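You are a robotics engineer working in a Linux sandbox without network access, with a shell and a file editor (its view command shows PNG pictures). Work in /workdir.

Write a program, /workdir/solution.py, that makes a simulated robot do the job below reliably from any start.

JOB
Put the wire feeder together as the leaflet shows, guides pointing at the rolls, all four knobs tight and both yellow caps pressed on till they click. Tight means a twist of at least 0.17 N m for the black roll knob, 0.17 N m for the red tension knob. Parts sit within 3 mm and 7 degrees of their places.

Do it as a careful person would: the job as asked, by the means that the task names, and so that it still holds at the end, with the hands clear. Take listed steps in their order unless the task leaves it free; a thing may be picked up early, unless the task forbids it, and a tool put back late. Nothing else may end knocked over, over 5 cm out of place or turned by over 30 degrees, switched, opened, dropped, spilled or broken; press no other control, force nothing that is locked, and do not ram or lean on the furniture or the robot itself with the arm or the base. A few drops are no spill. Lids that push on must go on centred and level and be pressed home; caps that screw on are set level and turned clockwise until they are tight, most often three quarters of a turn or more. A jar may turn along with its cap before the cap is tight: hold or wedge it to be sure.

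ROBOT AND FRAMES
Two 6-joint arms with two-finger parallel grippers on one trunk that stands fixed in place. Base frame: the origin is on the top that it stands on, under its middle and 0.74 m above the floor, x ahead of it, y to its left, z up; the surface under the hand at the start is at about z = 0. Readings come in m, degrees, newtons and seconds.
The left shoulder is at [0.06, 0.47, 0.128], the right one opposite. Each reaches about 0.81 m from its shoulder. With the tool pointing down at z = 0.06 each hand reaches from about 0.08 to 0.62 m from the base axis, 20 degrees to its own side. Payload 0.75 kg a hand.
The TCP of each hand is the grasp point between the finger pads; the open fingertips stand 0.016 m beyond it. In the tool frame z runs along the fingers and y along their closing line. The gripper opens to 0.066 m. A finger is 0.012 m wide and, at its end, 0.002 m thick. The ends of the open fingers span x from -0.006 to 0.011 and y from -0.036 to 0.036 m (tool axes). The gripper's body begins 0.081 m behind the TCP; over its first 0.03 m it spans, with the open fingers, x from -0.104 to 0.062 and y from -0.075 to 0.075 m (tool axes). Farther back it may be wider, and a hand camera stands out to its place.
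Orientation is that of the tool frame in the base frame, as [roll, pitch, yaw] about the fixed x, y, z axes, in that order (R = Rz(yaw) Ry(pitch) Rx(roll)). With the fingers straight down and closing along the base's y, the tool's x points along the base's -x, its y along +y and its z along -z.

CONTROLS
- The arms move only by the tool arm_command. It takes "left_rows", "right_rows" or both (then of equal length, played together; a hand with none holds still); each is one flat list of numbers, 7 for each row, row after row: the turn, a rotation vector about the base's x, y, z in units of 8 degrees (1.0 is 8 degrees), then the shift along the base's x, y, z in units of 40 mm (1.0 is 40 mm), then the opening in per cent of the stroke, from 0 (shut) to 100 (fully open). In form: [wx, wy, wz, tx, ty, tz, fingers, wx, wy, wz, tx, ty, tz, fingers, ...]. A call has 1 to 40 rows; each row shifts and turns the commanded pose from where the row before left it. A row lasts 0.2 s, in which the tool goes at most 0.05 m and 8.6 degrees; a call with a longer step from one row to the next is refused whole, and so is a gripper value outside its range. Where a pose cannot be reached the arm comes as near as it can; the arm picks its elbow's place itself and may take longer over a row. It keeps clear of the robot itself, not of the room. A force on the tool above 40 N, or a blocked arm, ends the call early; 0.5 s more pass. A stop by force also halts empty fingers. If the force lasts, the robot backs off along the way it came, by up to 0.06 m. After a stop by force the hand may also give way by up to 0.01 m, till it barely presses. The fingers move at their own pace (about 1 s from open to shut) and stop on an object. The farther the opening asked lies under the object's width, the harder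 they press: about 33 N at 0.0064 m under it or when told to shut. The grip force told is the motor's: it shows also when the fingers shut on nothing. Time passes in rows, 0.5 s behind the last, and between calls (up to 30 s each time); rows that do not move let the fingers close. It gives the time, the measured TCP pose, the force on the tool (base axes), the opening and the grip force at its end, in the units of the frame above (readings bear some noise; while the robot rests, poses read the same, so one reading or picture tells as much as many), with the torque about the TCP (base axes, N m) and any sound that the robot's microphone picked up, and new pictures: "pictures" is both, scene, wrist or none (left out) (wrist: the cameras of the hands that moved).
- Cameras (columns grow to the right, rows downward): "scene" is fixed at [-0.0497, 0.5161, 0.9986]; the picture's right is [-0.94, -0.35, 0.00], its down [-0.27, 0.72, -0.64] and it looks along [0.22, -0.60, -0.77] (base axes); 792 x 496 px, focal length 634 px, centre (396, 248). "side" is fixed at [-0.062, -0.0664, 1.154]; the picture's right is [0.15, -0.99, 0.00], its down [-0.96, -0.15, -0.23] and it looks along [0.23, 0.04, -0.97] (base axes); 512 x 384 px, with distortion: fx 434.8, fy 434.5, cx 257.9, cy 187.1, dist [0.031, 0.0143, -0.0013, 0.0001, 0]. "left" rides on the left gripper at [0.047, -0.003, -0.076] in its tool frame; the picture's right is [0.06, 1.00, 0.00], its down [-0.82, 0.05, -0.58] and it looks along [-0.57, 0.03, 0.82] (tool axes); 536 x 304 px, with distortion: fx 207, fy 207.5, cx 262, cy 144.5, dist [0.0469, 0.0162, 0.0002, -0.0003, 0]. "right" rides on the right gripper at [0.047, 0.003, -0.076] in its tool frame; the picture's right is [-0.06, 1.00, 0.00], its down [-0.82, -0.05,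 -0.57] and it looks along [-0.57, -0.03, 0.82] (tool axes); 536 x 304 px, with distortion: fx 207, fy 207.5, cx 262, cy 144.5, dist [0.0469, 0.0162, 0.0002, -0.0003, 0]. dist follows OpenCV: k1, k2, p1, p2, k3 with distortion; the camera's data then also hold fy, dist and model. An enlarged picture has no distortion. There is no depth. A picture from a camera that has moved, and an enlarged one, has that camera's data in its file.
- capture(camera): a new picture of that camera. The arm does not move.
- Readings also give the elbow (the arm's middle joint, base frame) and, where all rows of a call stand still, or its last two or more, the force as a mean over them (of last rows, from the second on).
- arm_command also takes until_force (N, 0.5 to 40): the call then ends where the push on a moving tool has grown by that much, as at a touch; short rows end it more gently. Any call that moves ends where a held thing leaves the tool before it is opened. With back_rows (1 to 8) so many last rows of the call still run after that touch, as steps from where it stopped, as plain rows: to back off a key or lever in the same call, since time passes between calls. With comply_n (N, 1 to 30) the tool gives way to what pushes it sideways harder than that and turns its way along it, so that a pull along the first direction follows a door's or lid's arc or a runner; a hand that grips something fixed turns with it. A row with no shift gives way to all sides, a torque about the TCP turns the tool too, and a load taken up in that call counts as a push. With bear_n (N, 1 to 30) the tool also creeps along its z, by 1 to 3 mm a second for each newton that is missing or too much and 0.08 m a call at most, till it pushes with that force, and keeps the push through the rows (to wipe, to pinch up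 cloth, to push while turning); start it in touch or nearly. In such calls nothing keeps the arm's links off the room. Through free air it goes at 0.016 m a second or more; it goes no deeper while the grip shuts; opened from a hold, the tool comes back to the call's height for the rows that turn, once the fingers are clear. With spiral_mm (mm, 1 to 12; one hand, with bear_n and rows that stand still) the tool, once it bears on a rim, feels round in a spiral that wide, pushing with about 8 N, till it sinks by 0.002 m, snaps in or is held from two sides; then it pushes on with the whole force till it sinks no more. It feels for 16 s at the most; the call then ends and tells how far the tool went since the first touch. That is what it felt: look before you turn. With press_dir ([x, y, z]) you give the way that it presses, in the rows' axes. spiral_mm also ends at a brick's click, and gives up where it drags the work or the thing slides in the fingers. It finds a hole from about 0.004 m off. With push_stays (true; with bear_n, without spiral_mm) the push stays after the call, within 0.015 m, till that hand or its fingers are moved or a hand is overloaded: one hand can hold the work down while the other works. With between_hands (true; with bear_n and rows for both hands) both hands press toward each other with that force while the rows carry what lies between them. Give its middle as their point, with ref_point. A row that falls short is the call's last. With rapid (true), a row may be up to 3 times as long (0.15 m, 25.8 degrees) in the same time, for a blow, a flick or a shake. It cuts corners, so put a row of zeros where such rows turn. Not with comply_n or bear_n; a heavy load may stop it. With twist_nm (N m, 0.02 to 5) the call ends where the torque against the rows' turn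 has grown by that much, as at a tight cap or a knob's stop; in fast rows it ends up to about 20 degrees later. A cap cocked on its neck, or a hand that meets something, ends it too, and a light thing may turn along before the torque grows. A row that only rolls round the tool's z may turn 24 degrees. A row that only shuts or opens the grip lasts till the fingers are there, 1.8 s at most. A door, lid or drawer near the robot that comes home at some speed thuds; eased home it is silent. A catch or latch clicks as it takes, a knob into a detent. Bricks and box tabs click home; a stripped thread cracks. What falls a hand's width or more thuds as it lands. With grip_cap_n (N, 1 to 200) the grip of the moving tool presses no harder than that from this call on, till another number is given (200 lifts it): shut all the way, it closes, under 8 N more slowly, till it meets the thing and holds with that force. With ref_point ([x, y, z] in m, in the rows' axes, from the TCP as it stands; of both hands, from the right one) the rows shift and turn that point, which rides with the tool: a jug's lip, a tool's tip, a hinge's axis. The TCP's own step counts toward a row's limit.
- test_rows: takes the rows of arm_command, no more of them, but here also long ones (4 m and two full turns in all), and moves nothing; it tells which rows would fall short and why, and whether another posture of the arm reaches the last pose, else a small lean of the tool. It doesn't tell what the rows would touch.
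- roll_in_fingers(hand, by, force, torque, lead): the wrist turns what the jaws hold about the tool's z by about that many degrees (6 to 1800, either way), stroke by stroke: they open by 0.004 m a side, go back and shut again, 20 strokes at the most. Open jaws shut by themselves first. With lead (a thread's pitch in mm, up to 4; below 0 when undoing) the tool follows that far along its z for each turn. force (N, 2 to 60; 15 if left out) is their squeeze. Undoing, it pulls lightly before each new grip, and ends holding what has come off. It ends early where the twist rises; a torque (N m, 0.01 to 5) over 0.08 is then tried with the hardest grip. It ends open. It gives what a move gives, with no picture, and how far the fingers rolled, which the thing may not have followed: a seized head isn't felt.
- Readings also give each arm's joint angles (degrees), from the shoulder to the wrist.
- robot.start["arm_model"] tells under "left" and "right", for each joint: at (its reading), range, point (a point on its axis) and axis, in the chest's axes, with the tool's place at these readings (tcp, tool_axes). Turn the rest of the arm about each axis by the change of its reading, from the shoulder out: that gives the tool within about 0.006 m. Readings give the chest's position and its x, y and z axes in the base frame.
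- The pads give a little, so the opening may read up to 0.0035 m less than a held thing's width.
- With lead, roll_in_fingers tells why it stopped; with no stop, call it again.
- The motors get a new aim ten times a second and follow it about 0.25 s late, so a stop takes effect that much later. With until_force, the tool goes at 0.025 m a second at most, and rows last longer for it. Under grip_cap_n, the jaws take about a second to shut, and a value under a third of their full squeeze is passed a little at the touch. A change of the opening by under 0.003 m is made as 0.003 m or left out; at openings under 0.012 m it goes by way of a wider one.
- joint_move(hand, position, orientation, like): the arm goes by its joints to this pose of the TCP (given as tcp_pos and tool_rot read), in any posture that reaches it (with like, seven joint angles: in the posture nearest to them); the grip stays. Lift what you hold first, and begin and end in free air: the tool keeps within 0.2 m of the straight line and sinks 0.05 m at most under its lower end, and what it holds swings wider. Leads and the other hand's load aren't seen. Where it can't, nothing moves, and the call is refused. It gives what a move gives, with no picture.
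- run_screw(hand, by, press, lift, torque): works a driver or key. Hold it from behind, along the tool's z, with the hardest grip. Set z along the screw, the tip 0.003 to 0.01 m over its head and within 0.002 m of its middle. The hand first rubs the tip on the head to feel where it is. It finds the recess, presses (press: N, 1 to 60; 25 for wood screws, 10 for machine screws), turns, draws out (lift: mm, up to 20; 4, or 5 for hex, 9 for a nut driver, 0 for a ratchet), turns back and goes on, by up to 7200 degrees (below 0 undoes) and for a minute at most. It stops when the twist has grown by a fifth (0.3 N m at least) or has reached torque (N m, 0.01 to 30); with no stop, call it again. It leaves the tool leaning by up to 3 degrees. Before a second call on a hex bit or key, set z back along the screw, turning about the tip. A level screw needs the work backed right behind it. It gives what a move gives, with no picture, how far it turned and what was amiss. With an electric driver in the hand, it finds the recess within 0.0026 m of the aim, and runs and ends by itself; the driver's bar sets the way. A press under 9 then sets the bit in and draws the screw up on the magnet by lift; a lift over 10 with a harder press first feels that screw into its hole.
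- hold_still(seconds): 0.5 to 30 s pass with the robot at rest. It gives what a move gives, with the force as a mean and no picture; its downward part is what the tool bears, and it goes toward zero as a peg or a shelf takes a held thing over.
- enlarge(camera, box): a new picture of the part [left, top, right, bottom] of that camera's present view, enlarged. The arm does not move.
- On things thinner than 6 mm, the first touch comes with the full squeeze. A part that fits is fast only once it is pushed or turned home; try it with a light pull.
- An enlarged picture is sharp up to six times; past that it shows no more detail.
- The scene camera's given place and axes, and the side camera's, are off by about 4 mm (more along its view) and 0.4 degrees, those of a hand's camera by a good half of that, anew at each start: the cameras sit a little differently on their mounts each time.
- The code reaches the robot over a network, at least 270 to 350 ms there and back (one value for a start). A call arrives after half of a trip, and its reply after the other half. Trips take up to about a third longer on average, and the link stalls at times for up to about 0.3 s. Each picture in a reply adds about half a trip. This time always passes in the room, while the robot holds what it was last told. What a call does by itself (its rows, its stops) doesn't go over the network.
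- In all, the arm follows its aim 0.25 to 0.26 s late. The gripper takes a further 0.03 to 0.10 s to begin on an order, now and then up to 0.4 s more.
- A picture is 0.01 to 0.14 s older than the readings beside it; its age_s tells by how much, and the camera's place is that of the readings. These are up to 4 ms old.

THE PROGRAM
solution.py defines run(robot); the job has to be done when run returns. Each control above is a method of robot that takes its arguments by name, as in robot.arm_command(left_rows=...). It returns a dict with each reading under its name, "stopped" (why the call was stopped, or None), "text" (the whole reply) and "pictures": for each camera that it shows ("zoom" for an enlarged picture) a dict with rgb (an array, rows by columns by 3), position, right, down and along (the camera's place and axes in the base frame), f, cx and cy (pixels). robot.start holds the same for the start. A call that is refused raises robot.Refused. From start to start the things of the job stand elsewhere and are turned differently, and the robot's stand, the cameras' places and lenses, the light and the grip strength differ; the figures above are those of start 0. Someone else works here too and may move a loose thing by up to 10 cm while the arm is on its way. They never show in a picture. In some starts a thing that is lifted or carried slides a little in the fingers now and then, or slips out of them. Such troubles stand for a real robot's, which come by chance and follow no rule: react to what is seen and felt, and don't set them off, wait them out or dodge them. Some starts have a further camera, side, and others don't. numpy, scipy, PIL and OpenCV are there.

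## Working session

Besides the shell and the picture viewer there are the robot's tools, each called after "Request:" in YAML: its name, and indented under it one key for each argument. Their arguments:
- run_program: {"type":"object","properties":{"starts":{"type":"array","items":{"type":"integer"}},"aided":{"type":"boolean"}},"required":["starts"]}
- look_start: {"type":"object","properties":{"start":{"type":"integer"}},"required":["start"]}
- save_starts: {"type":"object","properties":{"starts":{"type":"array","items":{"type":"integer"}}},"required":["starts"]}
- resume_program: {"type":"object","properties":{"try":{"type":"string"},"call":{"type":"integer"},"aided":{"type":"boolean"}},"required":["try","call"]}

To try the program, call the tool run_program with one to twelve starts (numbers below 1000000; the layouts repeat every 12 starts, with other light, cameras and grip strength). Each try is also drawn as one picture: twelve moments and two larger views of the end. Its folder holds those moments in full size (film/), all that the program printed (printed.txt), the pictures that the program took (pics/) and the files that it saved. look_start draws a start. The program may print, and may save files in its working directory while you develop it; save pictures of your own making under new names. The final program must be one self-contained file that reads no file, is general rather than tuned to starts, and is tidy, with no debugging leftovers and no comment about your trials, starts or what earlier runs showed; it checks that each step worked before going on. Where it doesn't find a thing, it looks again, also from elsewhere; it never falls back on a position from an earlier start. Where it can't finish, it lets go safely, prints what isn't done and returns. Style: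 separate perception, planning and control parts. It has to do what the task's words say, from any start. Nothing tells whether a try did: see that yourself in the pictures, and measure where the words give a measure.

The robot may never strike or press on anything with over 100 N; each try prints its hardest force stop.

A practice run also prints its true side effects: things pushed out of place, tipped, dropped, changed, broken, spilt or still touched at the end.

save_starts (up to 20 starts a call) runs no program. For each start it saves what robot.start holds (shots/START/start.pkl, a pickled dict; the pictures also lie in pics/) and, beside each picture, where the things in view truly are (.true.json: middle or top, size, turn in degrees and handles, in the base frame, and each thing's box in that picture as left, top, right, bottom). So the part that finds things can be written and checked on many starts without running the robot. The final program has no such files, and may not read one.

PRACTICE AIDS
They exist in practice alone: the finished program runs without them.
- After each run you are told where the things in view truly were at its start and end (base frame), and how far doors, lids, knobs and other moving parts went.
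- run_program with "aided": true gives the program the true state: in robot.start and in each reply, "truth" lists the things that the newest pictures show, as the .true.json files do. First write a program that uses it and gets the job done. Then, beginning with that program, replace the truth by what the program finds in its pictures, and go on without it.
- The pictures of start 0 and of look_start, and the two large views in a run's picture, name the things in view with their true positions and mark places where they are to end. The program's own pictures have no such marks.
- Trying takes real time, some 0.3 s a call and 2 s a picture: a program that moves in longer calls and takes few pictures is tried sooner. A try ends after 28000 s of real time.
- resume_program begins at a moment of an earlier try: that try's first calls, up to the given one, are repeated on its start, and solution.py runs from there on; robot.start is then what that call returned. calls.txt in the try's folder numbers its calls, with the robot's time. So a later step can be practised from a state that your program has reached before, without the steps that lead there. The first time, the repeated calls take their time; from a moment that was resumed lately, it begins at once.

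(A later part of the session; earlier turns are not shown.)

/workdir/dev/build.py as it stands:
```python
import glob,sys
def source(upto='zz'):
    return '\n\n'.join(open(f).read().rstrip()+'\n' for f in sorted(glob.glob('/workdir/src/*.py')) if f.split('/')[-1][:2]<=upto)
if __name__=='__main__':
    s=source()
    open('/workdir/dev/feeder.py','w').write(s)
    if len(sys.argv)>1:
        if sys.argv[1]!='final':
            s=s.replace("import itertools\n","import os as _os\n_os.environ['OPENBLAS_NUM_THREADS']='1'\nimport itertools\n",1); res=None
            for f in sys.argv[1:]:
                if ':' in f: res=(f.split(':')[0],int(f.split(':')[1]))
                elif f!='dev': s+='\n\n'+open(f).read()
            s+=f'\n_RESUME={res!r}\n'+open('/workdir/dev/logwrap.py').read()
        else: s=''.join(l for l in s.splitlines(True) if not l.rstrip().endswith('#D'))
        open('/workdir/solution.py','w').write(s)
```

```bash
cd /workdir; awk '/call 508/{p=1} p' runs/026_start9/out.txt | grep -v "no fit" | head -48 | cut -c1-140; echo; grep -c "pop" runs/0{18,19,21,22,24,25,26}_*/out.txt | grep -v ":0"; grep -n "CAP\b" src/20_shapes.py | cut -c1-200
```

```text
===== yellow cap (outlet side) call 508
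   again yellow cap 0.14 1.0 0.89 0.4 [-1.5 -3.4  0. ]
  grasp [ 508.5 -492.9   20.5] lean 0 q [ -2.6  23.9  89.6  -2.4  68.5 135. ] open 40.0 cost 0.17
   t=1056.3 miss [ 0.3 -0.  -0.1] [-0.3  0.4 -0.5] F [ 1.6 -0.3  2.2]
   t=1058.5 miss [-0.1 -0.  -0.1] [-0.2 -1.  -0.1] F [0.6 0.1 2. ]
   width 13.899999999999999 33.7
   t=1061.9 miss [0.  0.4 0. ] [ 1.5  0.8 -2.7] F [ 0.8  1.  -2.7]
   held 0.55 88 [-0.1  1.3 -0. ] [ 1.3  0.  -1.2]
   fit 0.76 82 chi2 3.1 [ 0.1 -0.   0. ] [ 0.7  0.5 -0.5]
   held 0.57 94 [-0.1  0.7 -0. ] [ 0.7 -0.  -1.5]
   t=1068.6 miss [-0.1 -0.1 -0.1] [ 0.  -0.3 -0.1] F [0.6 0.9 2.4]
   t=1070.4 miss [ 0.2 -0.   0.2] [-0.1  0.2 -0.1] F [1.4 1.5 2. ]
   t=1070.4 off seat [-0.1  0.3 10.9] tilt 0.1 F [1.4 1.5 2. ]
   t=1072.6 off seat [-0.5 -0.5  2.6] tilt 0.0 F [-1.1  0.4  2.9]
   t=1072.6 off seat [-0.5 -0.5  2.6] tilt 0.0 F [-1.1  0.4  2.9]
   t=1072.6 off seat [-0.5 -0.5  2.6] tilt 0.0 F [-1.1  0.4  2.9]
   t=1072.6 off seat [-0.5 -0.5  2.6] tilt 0.0 F [-1.1  0.4  2.9]
   >> snap | None
   >> pop | None
   t=1079.8 miss [-0.7  0.6  0.2] [ 1.7  0.9 -6.3] F [ 0.  -1.2 -2.8]
   fit 0.71 117 chi2 1.5 [ 0.1 -0.2  0.1] [-0.1  0.1 -0.1]
   seated yellow cap (outlet side) | 0.6 136 [ 0.2 -0.3 -0. ] [-0.8 -0.5  0.7] 0.84 0.63
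  UNSEAT yellow cap (outlet side) (np.float64(0.6309774062212776), 0.6009856344533279)
yellow cap (outlet side): the cap is not fast
  SETBACK at call 526
   t=1085.0 miss [-0.2  0.1 -0.1] [ 1.5  0.5 -1.9] F [ 1.  -0.1 -3.2]
   fit 0.73 126 chi2 0.6 [ 0.  -0.   0.1] [ 0.  -0.3  0.1]
   again yellow cap 0.19 0.85 0.6 0.54 [-0.1  0.2  0. ]
===== yellow cap (outlet side) call 530
   fit 0.68 118 chi2 2.8 [ 0.1 -0.2  0.2] [ 0.5  0.4 -0.5]
   again yellow cap 0.15 0.86 0.63 0.6 [ 0.1 -0.4  0. ]
  grasp [ 317.1 -184.7   74.3] lean 0 q [ 47.8   8.6 101.4  -2.4  71.9 139.6] open 40.0 cost 4.44
   t=1099.6 miss [-0.   0.2 -0.3] [-0.9  0.6 -2.6] F [0.5 1.1 1.4]
   t=1101.8 miss [ 0.   0.1 -0.3] [-0.3  0.7  0.3] F [1.7 1.1 2.7]
   width 14.5 32.9
   t=1105.2 miss [-0.  -0.   0.4] [0.5 0.7 0.7] F [-0.5  0.  -2.7]
   fit 0.72 90 chi2 0.9 [ 0.1 -0.1  0.1] [ 0.   0.  -0.6]
   held 0.49 92 [-0.   0.8 -0. ] [ 0.1 -0.  -0.1]
   fit 0.74 81 chi2 0.8 [ 0.1 -0.1  0.1] [ 0.3  0.2 -0.2]
   held 0.53 88 [0.  0.1 0. ] [-0.4 -0.1  0.9]
   t=1110.1 miss [-0.4  0.6  0.3] [-0.7  0.3 -3. ] F [0.9 0.1 2.7]
   t=1111.7 miss [-0.2  0.1  0.1] [ 0.1  0.5 -0. ] F [0.6 0.6 1. ]
   t=1111.7 off seat [ 0.   0.5 11. ] tilt 0.2 F [0.6 0.6 1. ]
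   t=1113.9 off seat [-0.1  0.4  4.8] tilt 0.1 F [-1.1 -1.4  3.5]
   t=1115.7 off seat [-0.4 -0.5 -0.6] tilt 0.3 F [-2.7 -2.   9.8]
   t=1115.7 off seat [-0.4 -0.5 -0.6] tilt 0.3 F [-2.7 -2.   9.8]
   t=1115.7 off seat [-0.4 -0.5 -0.6] tilt 0.3 F [-2.7 -2.   9.8]
   t=1115.7 off seat [-0.4 -0.5 -0.6] tilt 0.3 F [-2.7 -2.   9.8]

runs/025_start9/out.txt:4
runs/026_start9/out.txt:1
140:CAP = Kind('yellow cap', 'yellow', knob_shape(8, 16, 1.3, 4.3), 0, [grip((0, 0, 12.5), 16)], (grip((0, 0, 5), 16),))
150:    *(Step(CAP, (*pin, 18), 0, 8 * MM, 3 * MM, 'snap') for pin in PINS),
```

```bash
cd /workdir; python3 dev/build.py final && python3 -m py_compile solution.py && grep -n "print\|global\|#D\|open(\|truth" solution.py | grep -v "arm.open\|def open"; cp solution.py tmp/solution_027.py; rm -rf tmp/src_027; cp -r src tmp/src_027; wc -l solution.py
```

```text
1800:                print(f'{name}: {setback}')
2184:        print(f'Giving up: {setback}.')
2187:    print('Not done: ' + ', '.join(map(str, left)) if left else 'The feeder is assembled.')
2187 solution.py
```

Request:
run_program:
  starts: [142,143,144,145,146,147,148,149,150,151,152,153]
  aided: false

```text
start 142: the program ran to its end; ended at 1206 s after 574 calls; force stops 0; side effects: none; picture: runs/027_start142/film.png
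truly, at the start (base frame, m): blue wire guide middle [0.306, 0.015, 0.015], turned -107.0 degrees; white wire guide middle [0.241, 0.036, 0.015], turned -85.0 degrees; brass wire guide middle [0.444, -0.04, 0.015], turned -50.0 degrees; drive roll middle [0.1, -0.017, 0.007], turned 23.0 degrees; pressure arm middle [0.178, -0.267, 0.012], turned 94.0 degrees; drive roll middle [0.11, 0.055, 0.007], turned 72.0 degrees; pressure arm middle [0.535, -0.404, 0.012], turned 133.0 degrees; black roll knob middle [0.386, -0.042, 0.009], turned -148.0 degrees; red tension knob middle [0.199, -0.427, 0.016], turned -81.0 degrees; yellow pivot cap middle [0.359, -0.35, 0.008], turned -85.0 degrees; black roll knob middle [0.473, 0.028, 0.009], turned -63.0 degrees; red tension knob middle [0.35, -0.418, 0.016], turned 137.0 degrees; yellow pivot cap middle [0.421, -0.391, 0.008], turned 19.0 degrees; brass retaining cap middle [0.31, 0.49, 0.016], turned -90.0 degrees; leaflet middle [0.559, 0.34, 0.133], turned -90.0 degrees; copper nozzle middle [0.22, 0.49, 0.023], turned -90.0 degrees
truly, at the end (base frame, m): blue wire guide middle [0.27, -0.08, 0.042], turned -90.0 degrees; white wire guide middle [0.27, -0.17, 0.042], turned -90.0 degrees; brass wire guide middle [0.27, -0.261, 0.042], turned 90.0 degrees; drive roll middle [0.25, -0.215, 0.048], turned -90.0 degrees; pressure arm middle [0.299, -0.125, 0.047], turned -90.0 degrees; drive roll middle [0.25, -0.125, 0.048], turned 87.0 degrees; pressure arm middle [0.3, -0.215, 0.047], turned -90.0 degrees; black roll knob middle [0.25, -0.125, 0.064], turned 171.0 degrees; red tension knob middle [0.316, -0.241, 0.069], turned -78.0 degrees; yellow pivot cap middle [0.316, -0.189, 0.061], turned -69.0 degrees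; black roll knob middle [0.25, -0.215, 0.064], turned -83.0 degrees; red tension knob middle [0.316, -0.099, 0.069], turned 168.0 degrees; yellow pivot cap middle [0.316, -0.151, 0.061], turned 51.0 degrees; brass retaining cap middle [0.31, 0.49, 0.016], turned -90.0 degrees; copper nozzle middle [0.22, 0.49, 0.023], turned -90.0 degrees; new electrode middle [0.335, 0.25, 0.022], turned -90.0 degrees
The feeder is assembled.

start 143: the program ran to its end; ended at 1264 s after 612 calls; force stops 0; side effects: none; picture: runs/027_start143/film.png
truly, at the start (base frame, m): blue wire guide middle [0.127, 0.114, 0.015], turned 32.0 degrees; white wire guide middle [0.324, -0.017, 0.015], turned -129.0 degrees; brass wire guide middle [0.291, 0.051, 0.015], turned -115.0 degrees; drive roll middle [0.135, -0.014, 0.007], turned -123.0 degrees; pressure arm middle [0.159, -0.126, 0.012], turned -163.0 degrees; drive roll middle [0.24, 0.123, 0.007], turned -112.0 degrees; pressure arm middle [0.11, -0.345, 0.012], turned -71.0 degrees; black roll knob middle [0.424, -0.144, 0.009], turned 161.0 degrees; red tension knob middle [0.15, -0.237, 0.016], turned -164.0 degrees; yellow pivot cap middle [0.381, -0.339, 0.008], turned 122.0 degrees; black roll knob middle [0.311, 0.112, 0.009], turned -95.0 degrees; red tension knob middle [0.214, -0.42, 0.016], turned 122.0 degrees; yellow pivot cap middle [0.301, -0.439, 0.008], turned -50.0 degrees; brass retaining cap middle [0.31, 0.49, 0.016], turned -90.0 degrees; leaflet middle [0.559, 0.34, 0.133], turned -90.0 degrees; copper nozzle middle [0.22, 0.49, 0.023], turned -90.0 degrees
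truly, at the end (base frame, m): blue wire guide middle [0.262, -0.08, 0.042], turned -89.0 degrees; white wire guide middle [0.27, -0.17, 0.042], turned -90.0 degrees; brass wire guide middle [0.27, -0.262, 0.042], turned 90.0 degrees; drive roll middle [0.25, -0.125, 0.048], turned -180.0 degrees; pressure arm middle [0.299, -0.215, 0.047], turned -90.0 degrees; drive roll middle [0.25, -0.215, 0.048], turned -90.0 degrees; pressure arm middle [0.3, -0.125, 0.047], turned -90.0 degrees; black roll knob middle [0.25, -0.125, 0.064], turned 175.0 degrees; red tension knob middle [0.286, -0.097, 0.047], turned -77.0 degrees; yellow pivot cap middle [0.316, -0.189, 0.061], turned 153.0 degrees; black roll knob middle [0.25, -0.215, 0.064], turned -158.0 degrees; red tension knob middle [0.316, -0.099, 0.069], turned 140.0 degrees; yellow pivot cap middle [0.316, -0.151, 0.061], turned -5.0 degrees; brass retaining cap middle [0.31, 0.49, 0.016], turned -90.0 degrees; copper nozzle middle [0.22, 0.49, 0.023], turned -90.0 degrees; new electrode middle [0.335, 0.25, 0.022], turned -90.0 degrees
red tension knob (inlet side): the knob is not between the fingers
red tension knob (outlet side): no such part was found where the hand can take it
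red tension knob (outlet side): no such part was found where the hand can take it
red tension knob (outlet side): no such part was found where the hand can take it
red tension knob (outlet side): no such part was found where the hand can take it
red tension knob (outlet side): no such part was found where the hand can take it
red tension knob (outlet side): no such part was found where the hand can take it
red tension knob (outlet side): no such part was found where the hand can take it
red tension knob (outlet side): no such part was found where the hand can take it
Giving up: red tension knob (outlet side) went wrong too often.
Not done: red tension knob (outlet side)

start 144: the program ran to its end; ended at 1112 s after 541 calls; force stops 0; side effects: none; picture: runs/027_start144/film.png
truly, at the start (base frame, m): blue wire guide middle [0.105, -0.026, 0.015], turned 4.0 degrees; white wire guide middle [0.278, -0.018, 0.015], turned -138.0 degrees; brass wire guide middle [0.373, -0.097, 0.015], turned -128.0 degrees; drive roll middle [0.108, 0.111, 0.007], turned -129.0 degrees; pressure arm middle [0.25, -0.394, 0.012], turned -123.0 degrees; drive roll middle [0.276, 0.113, 0.007], turned 174.0 degrees; pressure arm middle [0.111, -0.181, 0.012], turned -45.0 degrees; black roll knob middle [0.4, -0.007, 0.009], turned -164.0 degrees; red tension knob middle [0.169, -0.375, 0.016], turned -176.0 degrees; yellow pivot cap middle [0.257, -0.491, 0.008], turned -100.0 degrees; black roll knob middle [0.296, 0.062, 0.009], turned -92.0 degrees; red tension knob middle [0.34, -0.372, 0.016], turned -142.0 degrees; yellow pivot cap middle [0.396, -0.406, 0.008], turned -100.0 degrees; brass retaining cap middle [0.31, 0.49, 0.016], turned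 -90.0 degrees; leaflet middle [0.559, 0.34, 0.133], turned -90.0 degrees; copper nozzle middle [0.22, 0.49, 0.023], turned -90.0 degrees
truly, at the end (base frame, m): blue wire guide middle [0.27, -0.08, 0.042], turned -90.0 degrees; white wire guide middle [0.27, -0.17, 0.042], turned -90.0 degrees; brass wire guide middle [0.27, -0.262, 0.042], turned 89.0 degrees; drive roll middle [0.25, -0.125, 0.048], turned 180.0 degrees; pressure arm middle [0.299, -0.215, 0.047], turned -90.0 degrees; drive roll middle [0.25, -0.215, 0.048], turned -180.0 degrees; pressure arm middle [0.3, -0.124, 0.047], turned -90.0 degrees; black roll knob middle [0.25, -0.125, 0.064], turned -171.0 degrees; red tension knob middle [0.316, -0.241, 0.069], turned 171.0 degrees; yellow pivot cap middle [0.316, -0.151, 0.061], turned -55.0 degrees; black roll knob middle [0.25, -0.215, 0.064], turned -162.0 degrees; red tension knob middle [0.316, -0.099, 0.069], turned -111.0 degrees; yellow pivot cap middle [0.316, -0.189, 0.061], turned -70.0 degrees; brass retaining cap middle [0.31, 0.49, 0.016], turned -90.0 degrees; copper nozzle middle [0.22, 0.49, 0.023], turned -90.0 degrees; new electrode middle [0.335, 0.25, 0.022], turned -90.0 degrees
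The feeder is assembled.

start 145: the program ran to its end; ended at 1197 s after 583 calls; force stops 0; side effects: none; picture: runs/027_start145/film.png
truly, at the start (base frame, m): blue wire guide middle [0.08, -0.061, 0.015], turned 1.0 degrees; white wire guide middle [0.309, 0.022, 0.015], turned -101.0 degrees; brass wire guide middle [0.347, 0.017, 0.015], turned -88.0 degrees; drive roll middle [0.157, -0.013, 0.007], turned -99.0 degrees; pressure arm middle [0.132, -0.308, 0.012], turned -6.0 degrees; drive roll middle [0.239, 0.11, 0.007], turned 79.0 degrees; pressure arm middle [0.438, -0.312, 0.012], turned 144.0 degrees; black roll knob middle [0.388, -0.065, 0.009], turned 113.0 degrees; red tension knob middle [0.034, -0.335, 0.016], turned -101.0 degrees; yellow pivot cap middle [0.323, -0.344, 0.008], turned 55.0 degrees; black roll knob middle [0.461, -0.014, 0.009], turned 34.0 degrees; red tension knob middle [0.198, -0.469, 0.016], turned -54.0 degrees; yellow pivot cap middle [0.314, -0.46, 0.008], turned 92.0 degrees; brass retaining cap middle [0.31, 0.49, 0.016], turned -90.0 degrees; leaflet middle [0.559, 0.34, 0.133], turned -90.0 degrees; copper nozzle middle [0.22, 0.49, 0.023], turned -90.0 degrees
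truly, at the end (base frame, m): blue wire guide middle [0.27, -0.08, 0.042], turned -90.0 degrees; white wire guide middle [0.27, -0.17, 0.042], turned -90.0 degrees; brass wire guide middle [0.27, -0.262, 0.042], turned 90.0 degrees; drive roll middle [0.25, -0.125, 0.048], turned 179.0 degrees; pressure arm middle [0.299, -0.215, 0.047], turned -90.0 degrees; drive roll middle [0.25, -0.215, 0.048], turned 90.0 degrees; pressure arm middle [0.299, -0.125, 0.047], turned -90.0 degrees; black roll knob middle [0.25, -0.125, 0.064], turned 96.0 degrees; red tension knob middle [0.316, -0.241, 0.069], turned -172.0 degrees; yellow pivot cap middle [0.316, -0.189, 0.061], turned 56.0 degrees; black roll knob middle [0.25, -0.215, 0.064], turned -51.0 degrees; red tension knob middle [0.316, -0.099, 0.069], turned -22.0 degrees; yellow pivot cap middle [0.316, -0.151, 0.061], turned 139.0 degrees; brass retaining cap middle [0.31, 0.49, 0.016], turned -90.0 degrees; copper nozzle middle [0.22, 0.49, 0.023], turned -90.0 degrees; new electrode middle [0.335, 0.25, 0.022], turned -90.0 degrees
The feeder is assembled.

start 146: the program ran to its end; ended at 1236 s after 605 calls; force stops 0; side effects: none; picture: runs/027_start146/film.png
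truly, at the start (base frame, m): blue wire guide middle [0.284, 0.108, 0.015], turned 100.0 degrees; white wire guide middle [0.202, -0.001, 0.015], turned -63.0 degrees; brass wire guide middle [0.42, -0.095, 0.015], turned 76.0 degrees; drive roll middle [0.202, 0.096, 0.007], turned 178.0 degrees; pressure arm middle [0.135, -0.327, 0.012], turned 43.0 degrees; drive roll middle [0.387, 0.076, 0.007], turned -79.0 degrees; pressure arm middle [0.417, -0.344, 0.012], turned 122.0 degrees; black roll knob middle [0.381, 0.004, 0.009], turned -61.0 degrees; red tension knob middle [0.269, -0.353, 0.016], turned 16.0 degrees; yellow pivot cap middle [0.333, -0.423, 0.008], turned 135.0 degrees; black roll knob middle [0.416, 0.18, 0.009], turned -52.0 degrees; red tension knob middle [0.247, -0.423, 0.016], turned -77.0 degrees; yellow pivot cap middle [0.45, -0.428, 0.008], turned 27.0 degrees; brass retaining cap middle [0.31, 0.49, 0.016], turned -90.0 degrees; copper nozzle middle [0.22, 0.49, 0.023], turned -90.0 degrees; leaflet middle [0.559, 0.34, 0.133], turned -90.0 degrees
truly, at the end (base frame, m): blue wire guide middle [0.27, -0.08, 0.042], turned -89.0 degrees; white wire guide middle [0.27, -0.17, 0.042], turned -90.0 degrees; brass wire guide middle [0.27, -0.261, 0.042], turned 90.0 degrees; drive roll middle [0.25, -0.125, 0.048], turned 180.0 degrees; pressure arm middle [0.299, -0.216, 0.047], turned -90.0 degrees; drive roll middle [0.25, -0.215, 0.048], turned -90.0 degrees; pressure arm middle [0.3, -0.125, 0.047], turned -91.0 degrees; black roll knob middle [0.25, -0.125, 0.064], turned -74.0 degrees; red tension knob middle [0.316, -0.099, 0.069], turned 18.0 degrees; yellow pivot cap middle [0.316, -0.189, 0.061], turned 180.0 degrees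; black roll knob middle [0.25, -0.215, 0.064], turned -139.0 degrees; red tension knob middle [0.316, -0.241, 0.069], turned -63.0 degrees; yellow pivot cap middle [0.316, -0.151, 0.061], turned 72.0 degrees; brass retaining cap middle [0.31, 0.49, 0.016], turned -90.0 degrees; copper nozzle middle [0.22, 0.49, 0.023], turned -90.0 degrees; new electrode middle [0.335, 0.25, 0.022], turned -90.0 degrees
black roll knob (outlet side): stopped in row 6 (right hand): the force on the tool changed by as much as was asked; the commanded pose now lies on the row's line, as far along as the tool got
black roll knob (outlet side): stopped in row 6 (right hand): the force on the tool changed by as much as was asked; the commanded pose now lies on the row's line, as far along as the tool got
black roll knob (outlet side): stopped in row 7 (right hand): the force on the tool changed by as much as was asked; the commanded pose now lies on the row's line, as far along as the tool got
black roll knob (outlet side): stopped in row 7 (right hand): the force on the tool changed by as much as was asked; the commanded pose now lies on the row's line, as far along as the tool got
The feeder is assembled.

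start 147: the program ran to its end; ended at 1133 s after 562 calls; force stops 0; side effects: none; picture: runs/027_start147/film.png
truly, at the start (base frame, m): blue wire guide middle [0.15, -0.065, 0.015], turned 15.0 degrees; white wire guide middle [0.251, 0.048, 0.015], turned -100.0 degrees; brass wire guide middle [0.369, 0.003, 0.015], turned -121.0 degrees; drive roll middle [0.102, 0.084, 0.007], turned 4.0 degrees; pressure arm middle [0.245, -0.41, 0.012], turned -176.0 degrees; drive roll middle [0.194, 0.096, 0.007], turned 62.0 degrees; pressure arm middle [0.438, -0.095, 0.012], turned 12.0 degrees; black roll knob middle [0.329, 0.067, 0.009], turned -37.0 degrees; red tension knob middle [0.089, -0.243, 0.016], turned 154.0 degrees; yellow pivot cap middle [0.483, -0.301, 0.008], turned -74.0 degrees; black roll knob middle [0.447, 0.082, 0.009], turned 11.0 degrees; red tension knob middle [0.432, -0.286, 0.016], turned 38.0 degrees; yellow pivot cap middle [0.34, -0.334, 0.008], turned 131.0 degrees; brass retaining cap middle [0.31, 0.49, 0.016], turned -90.0 degrees; leaflet middle [0.559, 0.34, 0.133], turned -90.0 degrees; copper nozzle middle [0.22, 0.49, 0.023], turned -90.0 degrees
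truly, at the end (base frame, m): blue wire guide middle [0.27, -0.08, 0.042], turned -90.0 degrees; white wire guide middle [0.27, -0.17, 0.042], turned -90.0 degrees; brass wire guide middle [0.27, -0.261, 0.042], turned 90.0 degrees; drive roll middle [0.25, -0.215, 0.048], turned -90.0 degrees; pressure arm middle [0.299, -0.125, 0.047], turned -90.0 degrees; drive roll middle [0.25, -0.125, 0.048], turned 0.0 degrees; pressure arm middle [0.299, -0.216, 0.047], turned -90.0 degrees; black roll knob middle [0.25, -0.125, 0.064], turned -65.0 degrees; red tension knob middle [0.316, -0.099, 0.069], turned 111.0 degrees; yellow pivot cap middle [0.316, -0.151, 0.061], turned -58.0 degrees; black roll knob middle [0.25, -0.215, 0.064], turned -125.0 degrees; red tension knob middle [0.316, -0.241, 0.069], turned 22.0 degrees; yellow pivot cap middle [0.316, -0.189, 0.061], turned 133.0 degrees; brass retaining cap middle [0.31, 0.49, 0.016], turned -90.0 degrees; copper nozzle middle [0.22, 0.49, 0.023], turned -90.0 degrees; new electrode middle [0.335, 0.25, 0.022], turned -90.0 degrees
The feeder is assembled.

start 148: the program ran to its end; ended at 1130 s after 565 calls; force stops 0; side effects: none; picture: runs/027_start148/film.png
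truly, at the start (base frame, m): blue wire guide middle [0.092, -0.038, 0.015], turned 65.0 degrees; white wire guide middle [0.396, -0.024, 0.015], turned 110.0 degrees; brass wire guide middle [0.457, -0.005, 0.015], turned -6.0 degrees; drive roll middle [0.105, 0.111, 0.007], turned -126.0 degrees; pressure arm middle [0.179, -0.205, 0.012], turned 72.0 degrees; drive roll middle [0.26, 0.113, 0.007], turned -126.0 degrees; pressure arm middle [0.435, -0.273, 0.012], turned -35.0 degrees; black roll knob middle [0.352, 0.09, 0.009], turned 19.0 degrees; red tension knob middle [0.22, -0.337, 0.016], turned -89.0 degrees; yellow pivot cap middle [0.242, -0.438, 0.008], turned -114.0 degrees; black roll knob middle [0.283, 0.045, 0.009], turned -26.0 degrees; red tension knob middle [0.381, -0.455, 0.016], turned 71.0 degrees; yellow pivot cap middle [0.29, -0.411, 0.008], turned 81.0 degrees; leaflet middle [0.559, 0.34, 0.133], turned -90.0 degrees; brass retaining cap middle [0.31, 0.49, 0.016], turned -90.0 degrees; copper nozzle middle [0.22, 0.49, 0.023], turned -90.0 degrees
truly, at the end (base frame, m): blue wire guide middle [0.27, -0.08, 0.042], turned -90.0 degrees; white wire guide middle [0.27, -0.17, 0.042], turned 90.0 degrees; brass wire guide middle [0.27, -0.262, 0.042], turned 90.0 degrees; drive roll middle [0.25, -0.125, 0.048], turned -179.0 degrees; pressure arm middle [0.3, -0.125, 0.047], turned -90.0 degrees; drive roll middle [0.25, -0.215, 0.048], turned 90.0 degrees; pressure arm middle [0.299, -0.215, 0.047], turned -90.0 degrees; black roll knob middle [0.25, -0.215, 0.064], turned -50.0 degrees; red tension knob middle [0.316, -0.241, 0.069], turned -105.0 degrees; yellow pivot cap middle [0.316, -0.189, 0.061], turned -69.0 degrees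; black roll knob middle [0.25, -0.125, 0.064], turned -55.0 degrees; red tension knob middle [0.316, -0.099, 0.069], turned 95.0 degrees; yellow pivot cap middle [0.316, -0.151, 0.061], turned 126.0 degrees; brass retaining cap middle [0.31, 0.49, 0.016], turned -90.0 degrees; copper nozzle middle [0.22, 0.49, 0.023], turned -90.0 degrees; new electrode middle [0.335, 0.25, 0.022], turned -90.0 degrees
The feeder is assembled.

start 149: the program ran to its end; ended at 1217 s after 591 calls; force stops 0; side effects: none; picture: runs/027_start149/film.png
truly, at the start (base frame, m): blue wire guide middle [0.186, -0.079, 0.015], turned -115.0 degrees; white wire guide middle [0.128, -0.081, 0.015], turned 116.0 degrees; brass wire guide middle [0.389, -0.079, 0.015], turned -95.0 degrees; drive roll middle [0.14, 0.123, 0.007], turned 25.0 degrees; pressure arm middle [0.22, -0.383, 0.012], turned -163.0 degrees; drive roll middle [0.365, 0.003, 0.007], turned -96.0 degrees; pressure arm middle [0.027, -0.278, 0.012], turned -105.0 degrees; black roll knob middle [0.305, 0.014, 0.009], turned -78.0 degrees; red tension knob middle [0.203, -0.483, 0.016], turned 169.0 degrees; yellow pivot cap middle [0.357, -0.34, 0.008], turned -30.0 degrees; black roll knob middle [0.421, 0.102, 0.009], turned 3.0 degrees; red tension knob middle [0.253, -0.479, 0.016], turned 18.0 degrees; yellow pivot cap middle [0.312, -0.335, 0.008], turned -179.0 degrees; leaflet middle [0.559, 0.34, 0.133], turned -90.0 degrees; brass retaining cap middle [0.31, 0.49, 0.016], turned -90.0 degrees; copper nozzle middle [0.22, 0.49, 0.023], turned -90.0 degrees
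truly, at the end (base frame, m): blue wire guide middle [0.27, -0.08, 0.042], turned -90.0 degrees; white wire guide middle [0.27, -0.17, 0.042], turned 90.0 degrees; brass wire guide middle [0.27, -0.261, 0.042], turned 90.0 degrees; drive roll middle [0.25, -0.125, 0.048], turned 0.0 degrees; pressure arm middle [0.3, -0.215, 0.047], turned -90.0 degrees; drive roll middle [0.25, -0.215, 0.048], turned 180.0 degrees; pressure arm middle [0.299, -0.126, 0.047], turned -90.0 degrees; black roll knob middle [0.25, -0.125, 0.064], turned -88.0 degrees; red tension knob middle [0.316, -0.241, 0.069], turned 144.0 degrees; yellow pivot cap middle [0.316, -0.151, 0.061], turned 17.0 degrees; black roll knob middle [0.25, -0.215, 0.064], turned 156.0 degrees; red tension knob middle [0.316, -0.099, 0.069], turned 48.0 degrees; yellow pivot cap middle [0.316, -0.189, 0.061], turned -177.0 degrees; brass retaining cap middle [0.31, 0.49, 0.016], turned -90.0 degrees; copper nozzle middle [0.22, 0.49, 0.023], turned -90.0 degrees; new electrode middle [0.335, 0.25, 0.022], turned -90.0 degrees
red tension knob (outlet side): the part has slipped out of the fingers
The feeder is assembled.

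start 150: the program ran to its end; ended at 1271 s after 627 calls; force stops 0; side effects: none; picture: runs/027_start150/film.png
truly, at the start (base frame, m): blue wire guide middle [0.097, 0.046, 0.015], turned -63.0 degrees; white wire guide middle [0.302, -0.039, 0.015], turned -152.0 degrees; brass wire guide middle [0.403, -0.025, 0.015], turned -63.0 degrees; drive roll middle [0.216, 0.126, 0.007], turned -82.0 degrees; pressure arm middle [0.125, -0.235, 0.012], turned 173.0 degrees; drive roll middle [0.281, 0.125, 0.007], turned -60.0 degrees; pressure arm middle [0.023, -0.323, 0.012], turned -37.0 degrees; black roll knob middle [0.326, 0.022, 0.009], turned -124.0 degrees; red tension knob middle [0.369, -0.368, 0.016], turned -34.0 degrees; yellow pivot cap middle [0.253, -0.483, 0.008], turned 53.0 degrees; black roll knob middle [0.394, 0.118, 0.009], turned -75.0 degrees; red tension knob middle [0.268, -0.426, 0.016], turned -30.0 degrees; yellow pivot cap middle [0.295, -0.376, 0.008], turned -135.0 degrees; leaflet middle [0.559, 0.34, 0.133], turned -90.0 degrees; brass retaining cap middle [0.31, 0.49, 0.016], turned -90.0 degrees; copper nozzle middle [0.22, 0.49, 0.023], turned -90.0 degrees
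truly, at the end (base frame, m): blue wire guide middle [0.27, -0.08, 0.042], turned -90.0 degrees; white wire guide middle [0.27, -0.17, 0.042], turned -90.0 degrees; brass wire guide middle [0.27, -0.261, 0.042], turned 90.0 degrees; drive roll middle [0.25, -0.125, 0.048], turned -90.0 degrees; pressure arm middle [0.3, -0.125, 0.047], turned -91.0 degrees; drive roll middle [0.25, -0.215, 0.048], turned -180.0 degrees; pressure arm middle [0.299, -0.216, 0.047], turned -90.0 degrees; black roll knob middle [0.25, -0.125, 0.064], turned -158.0 degrees; red tension knob middle [0.316, -0.099, 0.069], turned -19.0 degrees; yellow pivot cap middle [0.316, -0.151, 0.061], turned 113.0 degrees; black roll knob middle [0.25, -0.215, 0.064], turned -173.0 degrees; red tension knob middle [0.316, -0.241, 0.069], turned -30.0 degrees; yellow pivot cap middle [0.316, -0.189, 0.061], turned -90.0 degrees; brass retaining cap middle [0.31, 0.49, 0.016], turned -90.0 degrees; copper nozzle middle [0.22, 0.49, 0.023], turned -90.0 degrees; new electrode middle [0.335, 0.25, 0.022], turned -90.0 degrees
The feeder is assembled.

start 151: the program ran to its end; ended at 1198 s after 589 calls; force stops 0; side effects: none; picture: runs/027_start151/film.png
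truly, at the start (base frame, m): blue wire guide middle [0.11, -0.17, 0.015], turned -16.0 degrees; white wire guide middle [0.206, -0.093, 0.015], turned 85.0 degrees; brass wire guide middle [0.281, -0.048, 0.015], turned -14.0 degrees; drive roll middle [0.115, 0.083, 0.007], turned -19.0 degrees; pressure arm middle [0.253, -0.394, 0.012], turned -172.0 degrees; drive roll middle [0.273, 0.008, 0.007], turned 59.0 degrees; pressure arm middle [0.137, -0.251, 0.012], turned -27.0 degrees; black roll knob middle [0.368, -0.037, 0.009], turned -77.0 degrees; red tension knob middle [-0.002, -0.324, 0.016], turned 28.0 degrees; yellow pivot cap middle [0.266, -0.523, 0.008], turned -109.0 degrees; black roll knob middle [0.387, 0.076, 0.009], turned 20.0 degrees; red tension knob middle [0.368, -0.529, 0.016], turned 37.0 degrees; yellow pivot cap middle [0.379, -0.38, 0.008], turned 164.0 degrees; brass retaining cap middle [0.31, 0.44, 0.016], turned -90.0 degrees; leaflet middle [0.559, 0.29, 0.133], turned -90.0 degrees; copper nozzle middle [0.22, 0.44, 0.023], turned -90.0 degrees
truly, at the end (base frame, m): blue wire guide middle [0.27, -0.13, 0.042], turned -90.0 degrees; white wire guide middle [0.27, -0.22, 0.042], turned 90.0 degrees; brass wire guide middle [0.27, -0.311, 0.042], turned 90.0 degrees; drive roll middle [0.25, -0.265, 0.048], turned 0.0 degrees; pressure arm middle [0.299, -0.265, 0.047], turned -90.0 degrees; drive roll middle [0.25, -0.175, 0.048], turned -1.0 degrees; pressure arm middle [0.299, -0.175, 0.047], turned -90.0 degrees; black roll knob middle [0.25, -0.175, 0.064], turned -90.0 degrees; red tension knob middle [0.316, -0.291, 0.069], turned -78.0 degrees; yellow pivot cap middle [0.316, -0.201, 0.061], turned -48.0 degrees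; black roll knob middle [0.25, -0.265, 0.064], turned 111.0 degrees; red tension knob middle [0.316, -0.149, 0.069], turned 82.0 degrees; yellow pivot cap middle [0.316, -0.239, 0.061], turned -150.0 degrees; brass retaining cap middle [0.31, 0.44, 0.016], turned -90.0 degrees; copper nozzle middle [0.22, 0.44, 0.023], turned -90.0 degrees; leaflet middle [0.559, 0.29, 0.133], turned -90.0 degrees
The feeder is assembled.

start 152: the program ran to its end; ended at 1702 s after 810 calls; force stops 0; side effects: none; picture: runs/027_start152/film.png
truly, at the start (base frame, m): blue wire guide middle [0.191, -0.056, 0.015], turned 88.0 degrees; white wire guide middle [0.252, -0.014, 0.015], turned 139.0 degrees; brass wire guide middle [0.316, 0.071, 0.015], turned 80.0 degrees; drive roll middle [0.204, 0.073, 0.007], turned -92.0 degrees; pressure arm middle [0.171, -0.146, 0.012], turned 77.0 degrees; drive roll middle [0.374, 0.094, 0.007], turned 25.0 degrees; pressure arm middle [0.207, -0.371, 0.012], turned -102.0 degrees; black roll knob middle [0.378, -0.093, 0.009], turned -113.0 degrees; red tension knob middle [0.279, -0.379, 0.016], turned -138.0 degrees; yellow pivot cap middle [0.274, -0.481, 0.008], turned 123.0 degrees; black roll knob middle [0.475, 0.087, 0.009], turned 18.0 degrees; red tension knob middle [0.362, -0.336, 0.016], turned 109.0 degrees; yellow pivot cap middle [0.34, -0.467, 0.008], turned 100.0 degrees; brass retaining cap middle [0.31, 0.49, 0.016], turned -90.0 degrees; leaflet middle [0.559, 0.34, 0.133], turned -90.0 degrees; copper nozzle middle [0.22, 0.49, 0.023], turned -90.0 degrees
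truly, at the end (base frame, m): blue wire guide middle [0.27, -0.08, 0.042], turned -90.0 degrees; white wire guide middle [0.27, -0.17, 0.042], turned 90.0 degrees; brass wire guide middle [0.27, -0.262, 0.042], turned 90.0 degrees; drive roll middle [0.25, -0.125, 0.048], turned -91.0 degrees; pressure arm middle [0.171, -0.146, 0.012], turned 77.0 degrees; drive roll middle [0.25, -0.215, 0.048], turned 0.0 degrees; pressure arm middle [0.207, -0.371, 0.012], turned -102.0 degrees; black roll knob middle [0.25, -0.125, 0.064], turned -126.0 degrees; red tension knob middle [0.279, -0.379, 0.016], turned -138.0 degrees; yellow pivot cap middle [0.274, -0.481, 0.008], turned 123.0 degrees; black roll knob middle [0.475, 0.087, 0.009], turned 18.0 degrees; red tension knob middle [0.362, -0.336, 0.016], turned 109.0 degrees; yellow pivot cap middle [0.34, -0.467, 0.008], turned 100.0 degrees; brass retaining cap middle [0.31, 0.49, 0.016], turned -90.0 degrees; copper nozzle middle [0.22, 0.49, 0.023], turned -90.0 degrees; new electrode middle [0.335, 0.25, 0.022], turned -90.0 degrees
drive roll (outlet side): the part has slipped out of the fingers
black roll knob (outlet side): no such part was found where the hand can take it
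black roll knob (outlet side): no such part was found where the hand can take it
black roll knob (outlet side): no such part was found where the hand can take it
black roll knob (outlet side): no such part was found where the hand can take it
black roll knob (outlet side): no such part was found where the hand can take it
black roll knob (outlet side): no such part was found where the hand can take it
black roll knob (outlet side): no such part was found where the hand can take it
black roll knob (outlet side): no such part was found where the hand can take it
Giving up: black roll knob (outlet side) went wrong too often.
Not done: black roll knob (outlet side), pressure arm (inlet side), pressure arm (outlet side), yellow cap (inlet side), yellow cap (outlet side), red tension knob (inlet side), red tension knob (outlet side)

start 153: the program ran to its end; ended at 1110 s after 564 calls; force stops 0; side effects: none; picture: runs/027_start153/film.png
truly, at the start (base frame, m): blue wire guide middle [0.249, 0.011, 0.015], turned -110.0 degrees; white wire guide middle [0.293, 0.014, 0.015], turned -101.0 degrees; brass wire guide middle [0.188, -0.064, 0.015], turned -66.0 degrees; drive roll middle [0.19, 0.063, 0.007], turned -82.0 degrees; pressure arm middle [0.428, -0.368, 0.012], turned 90.0 degrees; drive roll middle [0.257, 0.112, 0.007], turned -146.0 degrees; pressure arm middle [0.257, -0.381, 0.012], turned -144.0 degrees; black roll knob middle [0.386, 0.152, 0.009], turned 177.0 degrees; red tension knob middle [0.161, -0.364, 0.016], turned -155.0 degrees; yellow pivot cap middle [0.265, -0.474, 0.008], turned -111.0 degrees; black roll knob middle [0.374, 0.003, 0.009], turned -109.0 degrees; red tension knob middle [0.354, -0.431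, 0.016], turned -121.0 degrees; yellow pivot cap middle [0.429, -0.465, 0.008], turned -143.0 degrees; brass retaining cap middle [0.31, 0.49, 0.016], turned -90.0 degrees; leaflet middle [0.559, 0.34, 0.133], turned -90.0 degrees; copper nozzle middle [0.22, 0.49, 0.023], turned -90.0 degrees
truly, at the end (base frame, m): blue wire guide middle [0.27, -0.08, 0.042], turned -90.0 degrees; white wire guide middle [0.27, -0.17, 0.042], turned -90.0 degrees; brass wire guide middle [0.27, -0.261, 0.042], turned 89.0 degrees; drive roll middle [0.25, -0.125, 0.048], turned -90.0 degrees; pressure arm middle [0.3, -0.124, 0.047], turned -91.0 degrees; drive roll middle [0.25, -0.215, 0.048], turned 180.0 degrees; pressure arm middle [0.3, -0.216, 0.047], turned -90.0 degrees; black roll knob middle [0.25, -0.215, 0.064], turned 53.0 degrees; red tension knob middle [0.316, -0.241, 0.069], turned 174.0 degrees; yellow pivot cap middle [0.316, -0.151, 0.061], turned -66.0 degrees; black roll knob middle [0.25, -0.125, 0.064], turned -127.0 degrees; red tension knob middle [0.316, -0.099, 0.069], turned -87.0 degrees; yellow pivot cap middle [0.316, -0.189, 0.061], turned -113.0 degrees; brass retaining cap middle [0.31, 0.49, 0.016], turned -90.0 degrees; copper nozzle middle [0.22, 0.49, 0.023], turned -90.0 degrees; new electrode middle [0.335, 0.25, 0.022], turned -90.0 degrees
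The feeder is assembled.
```

```bash
cd /workdir; ls; ls dev src tmp | head -100; wc -l solution.py src/*
```

```text
__pycache__
dev
mont.py
pics
runs
shots
solution.py
src
start0
tmp
dev:
aid.py
armerr0.py
armerr1.py
build.py
c1.py
c2.py
c3.py
c4.py
cmdtrack.py
colplot.py
colstat.py
data.py
drop.py
drop2.py
e1.py
e14.py
e15.py
e16.py
e17.py
e18.py
e19.py
e2.py
e3.py
e4.py
e5.py
e6.py
ed.py
exp.py
feeder.py
fing.py
fing2.py
fric.py
hv.py
jumps.py
lag.py
lag2.py
lag3.py
layouts.py
lever1.py
lk.py
logwrap.py
map.py
mine.py
mk.py
mover.py
offline.py
parts0.py
plan_test.py
plate0.py
plate1.py
plate2.py
rd.py
replay.py
scan1.py
scan2.py
seat1.py
seat2.py
seatstat.py
seg.py
shapecal.py
short.py
show.py
slide.py
slide2.py
spoil.py
spot1.py
spot2.py
spot3.py
stub.py
sum.py
t1.py
t10.py
t11.py
t12.py
t13.py
t14.py
t15.py
t16.py
t17.py
t18.py
t19.py
t2.py
t20.py
t21.py
t22.py
t23.py
t3.py
t4.py
t5.py
t6.py
t7.py
t8.py
t9.py
track.py
util.py
vv.py
world.py

src:
  2187 solution.py
    25 src/00_head.py
   232 src/10_geometry.py
   156 src/20_shapes.py
    42 src/25_hand.py
   223 src/30_fit.py
   100 src/35_colour.py
   153 src/38_spot.py
    93 src/40_calibration.py
   166 src/45_bench.py
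    73 src/50_kinematics.py
   261 src/55_planner.py
   107 src/60_arm.py
   312 src/65_handling.py
   258 src/70_job.py
  4388 total
```

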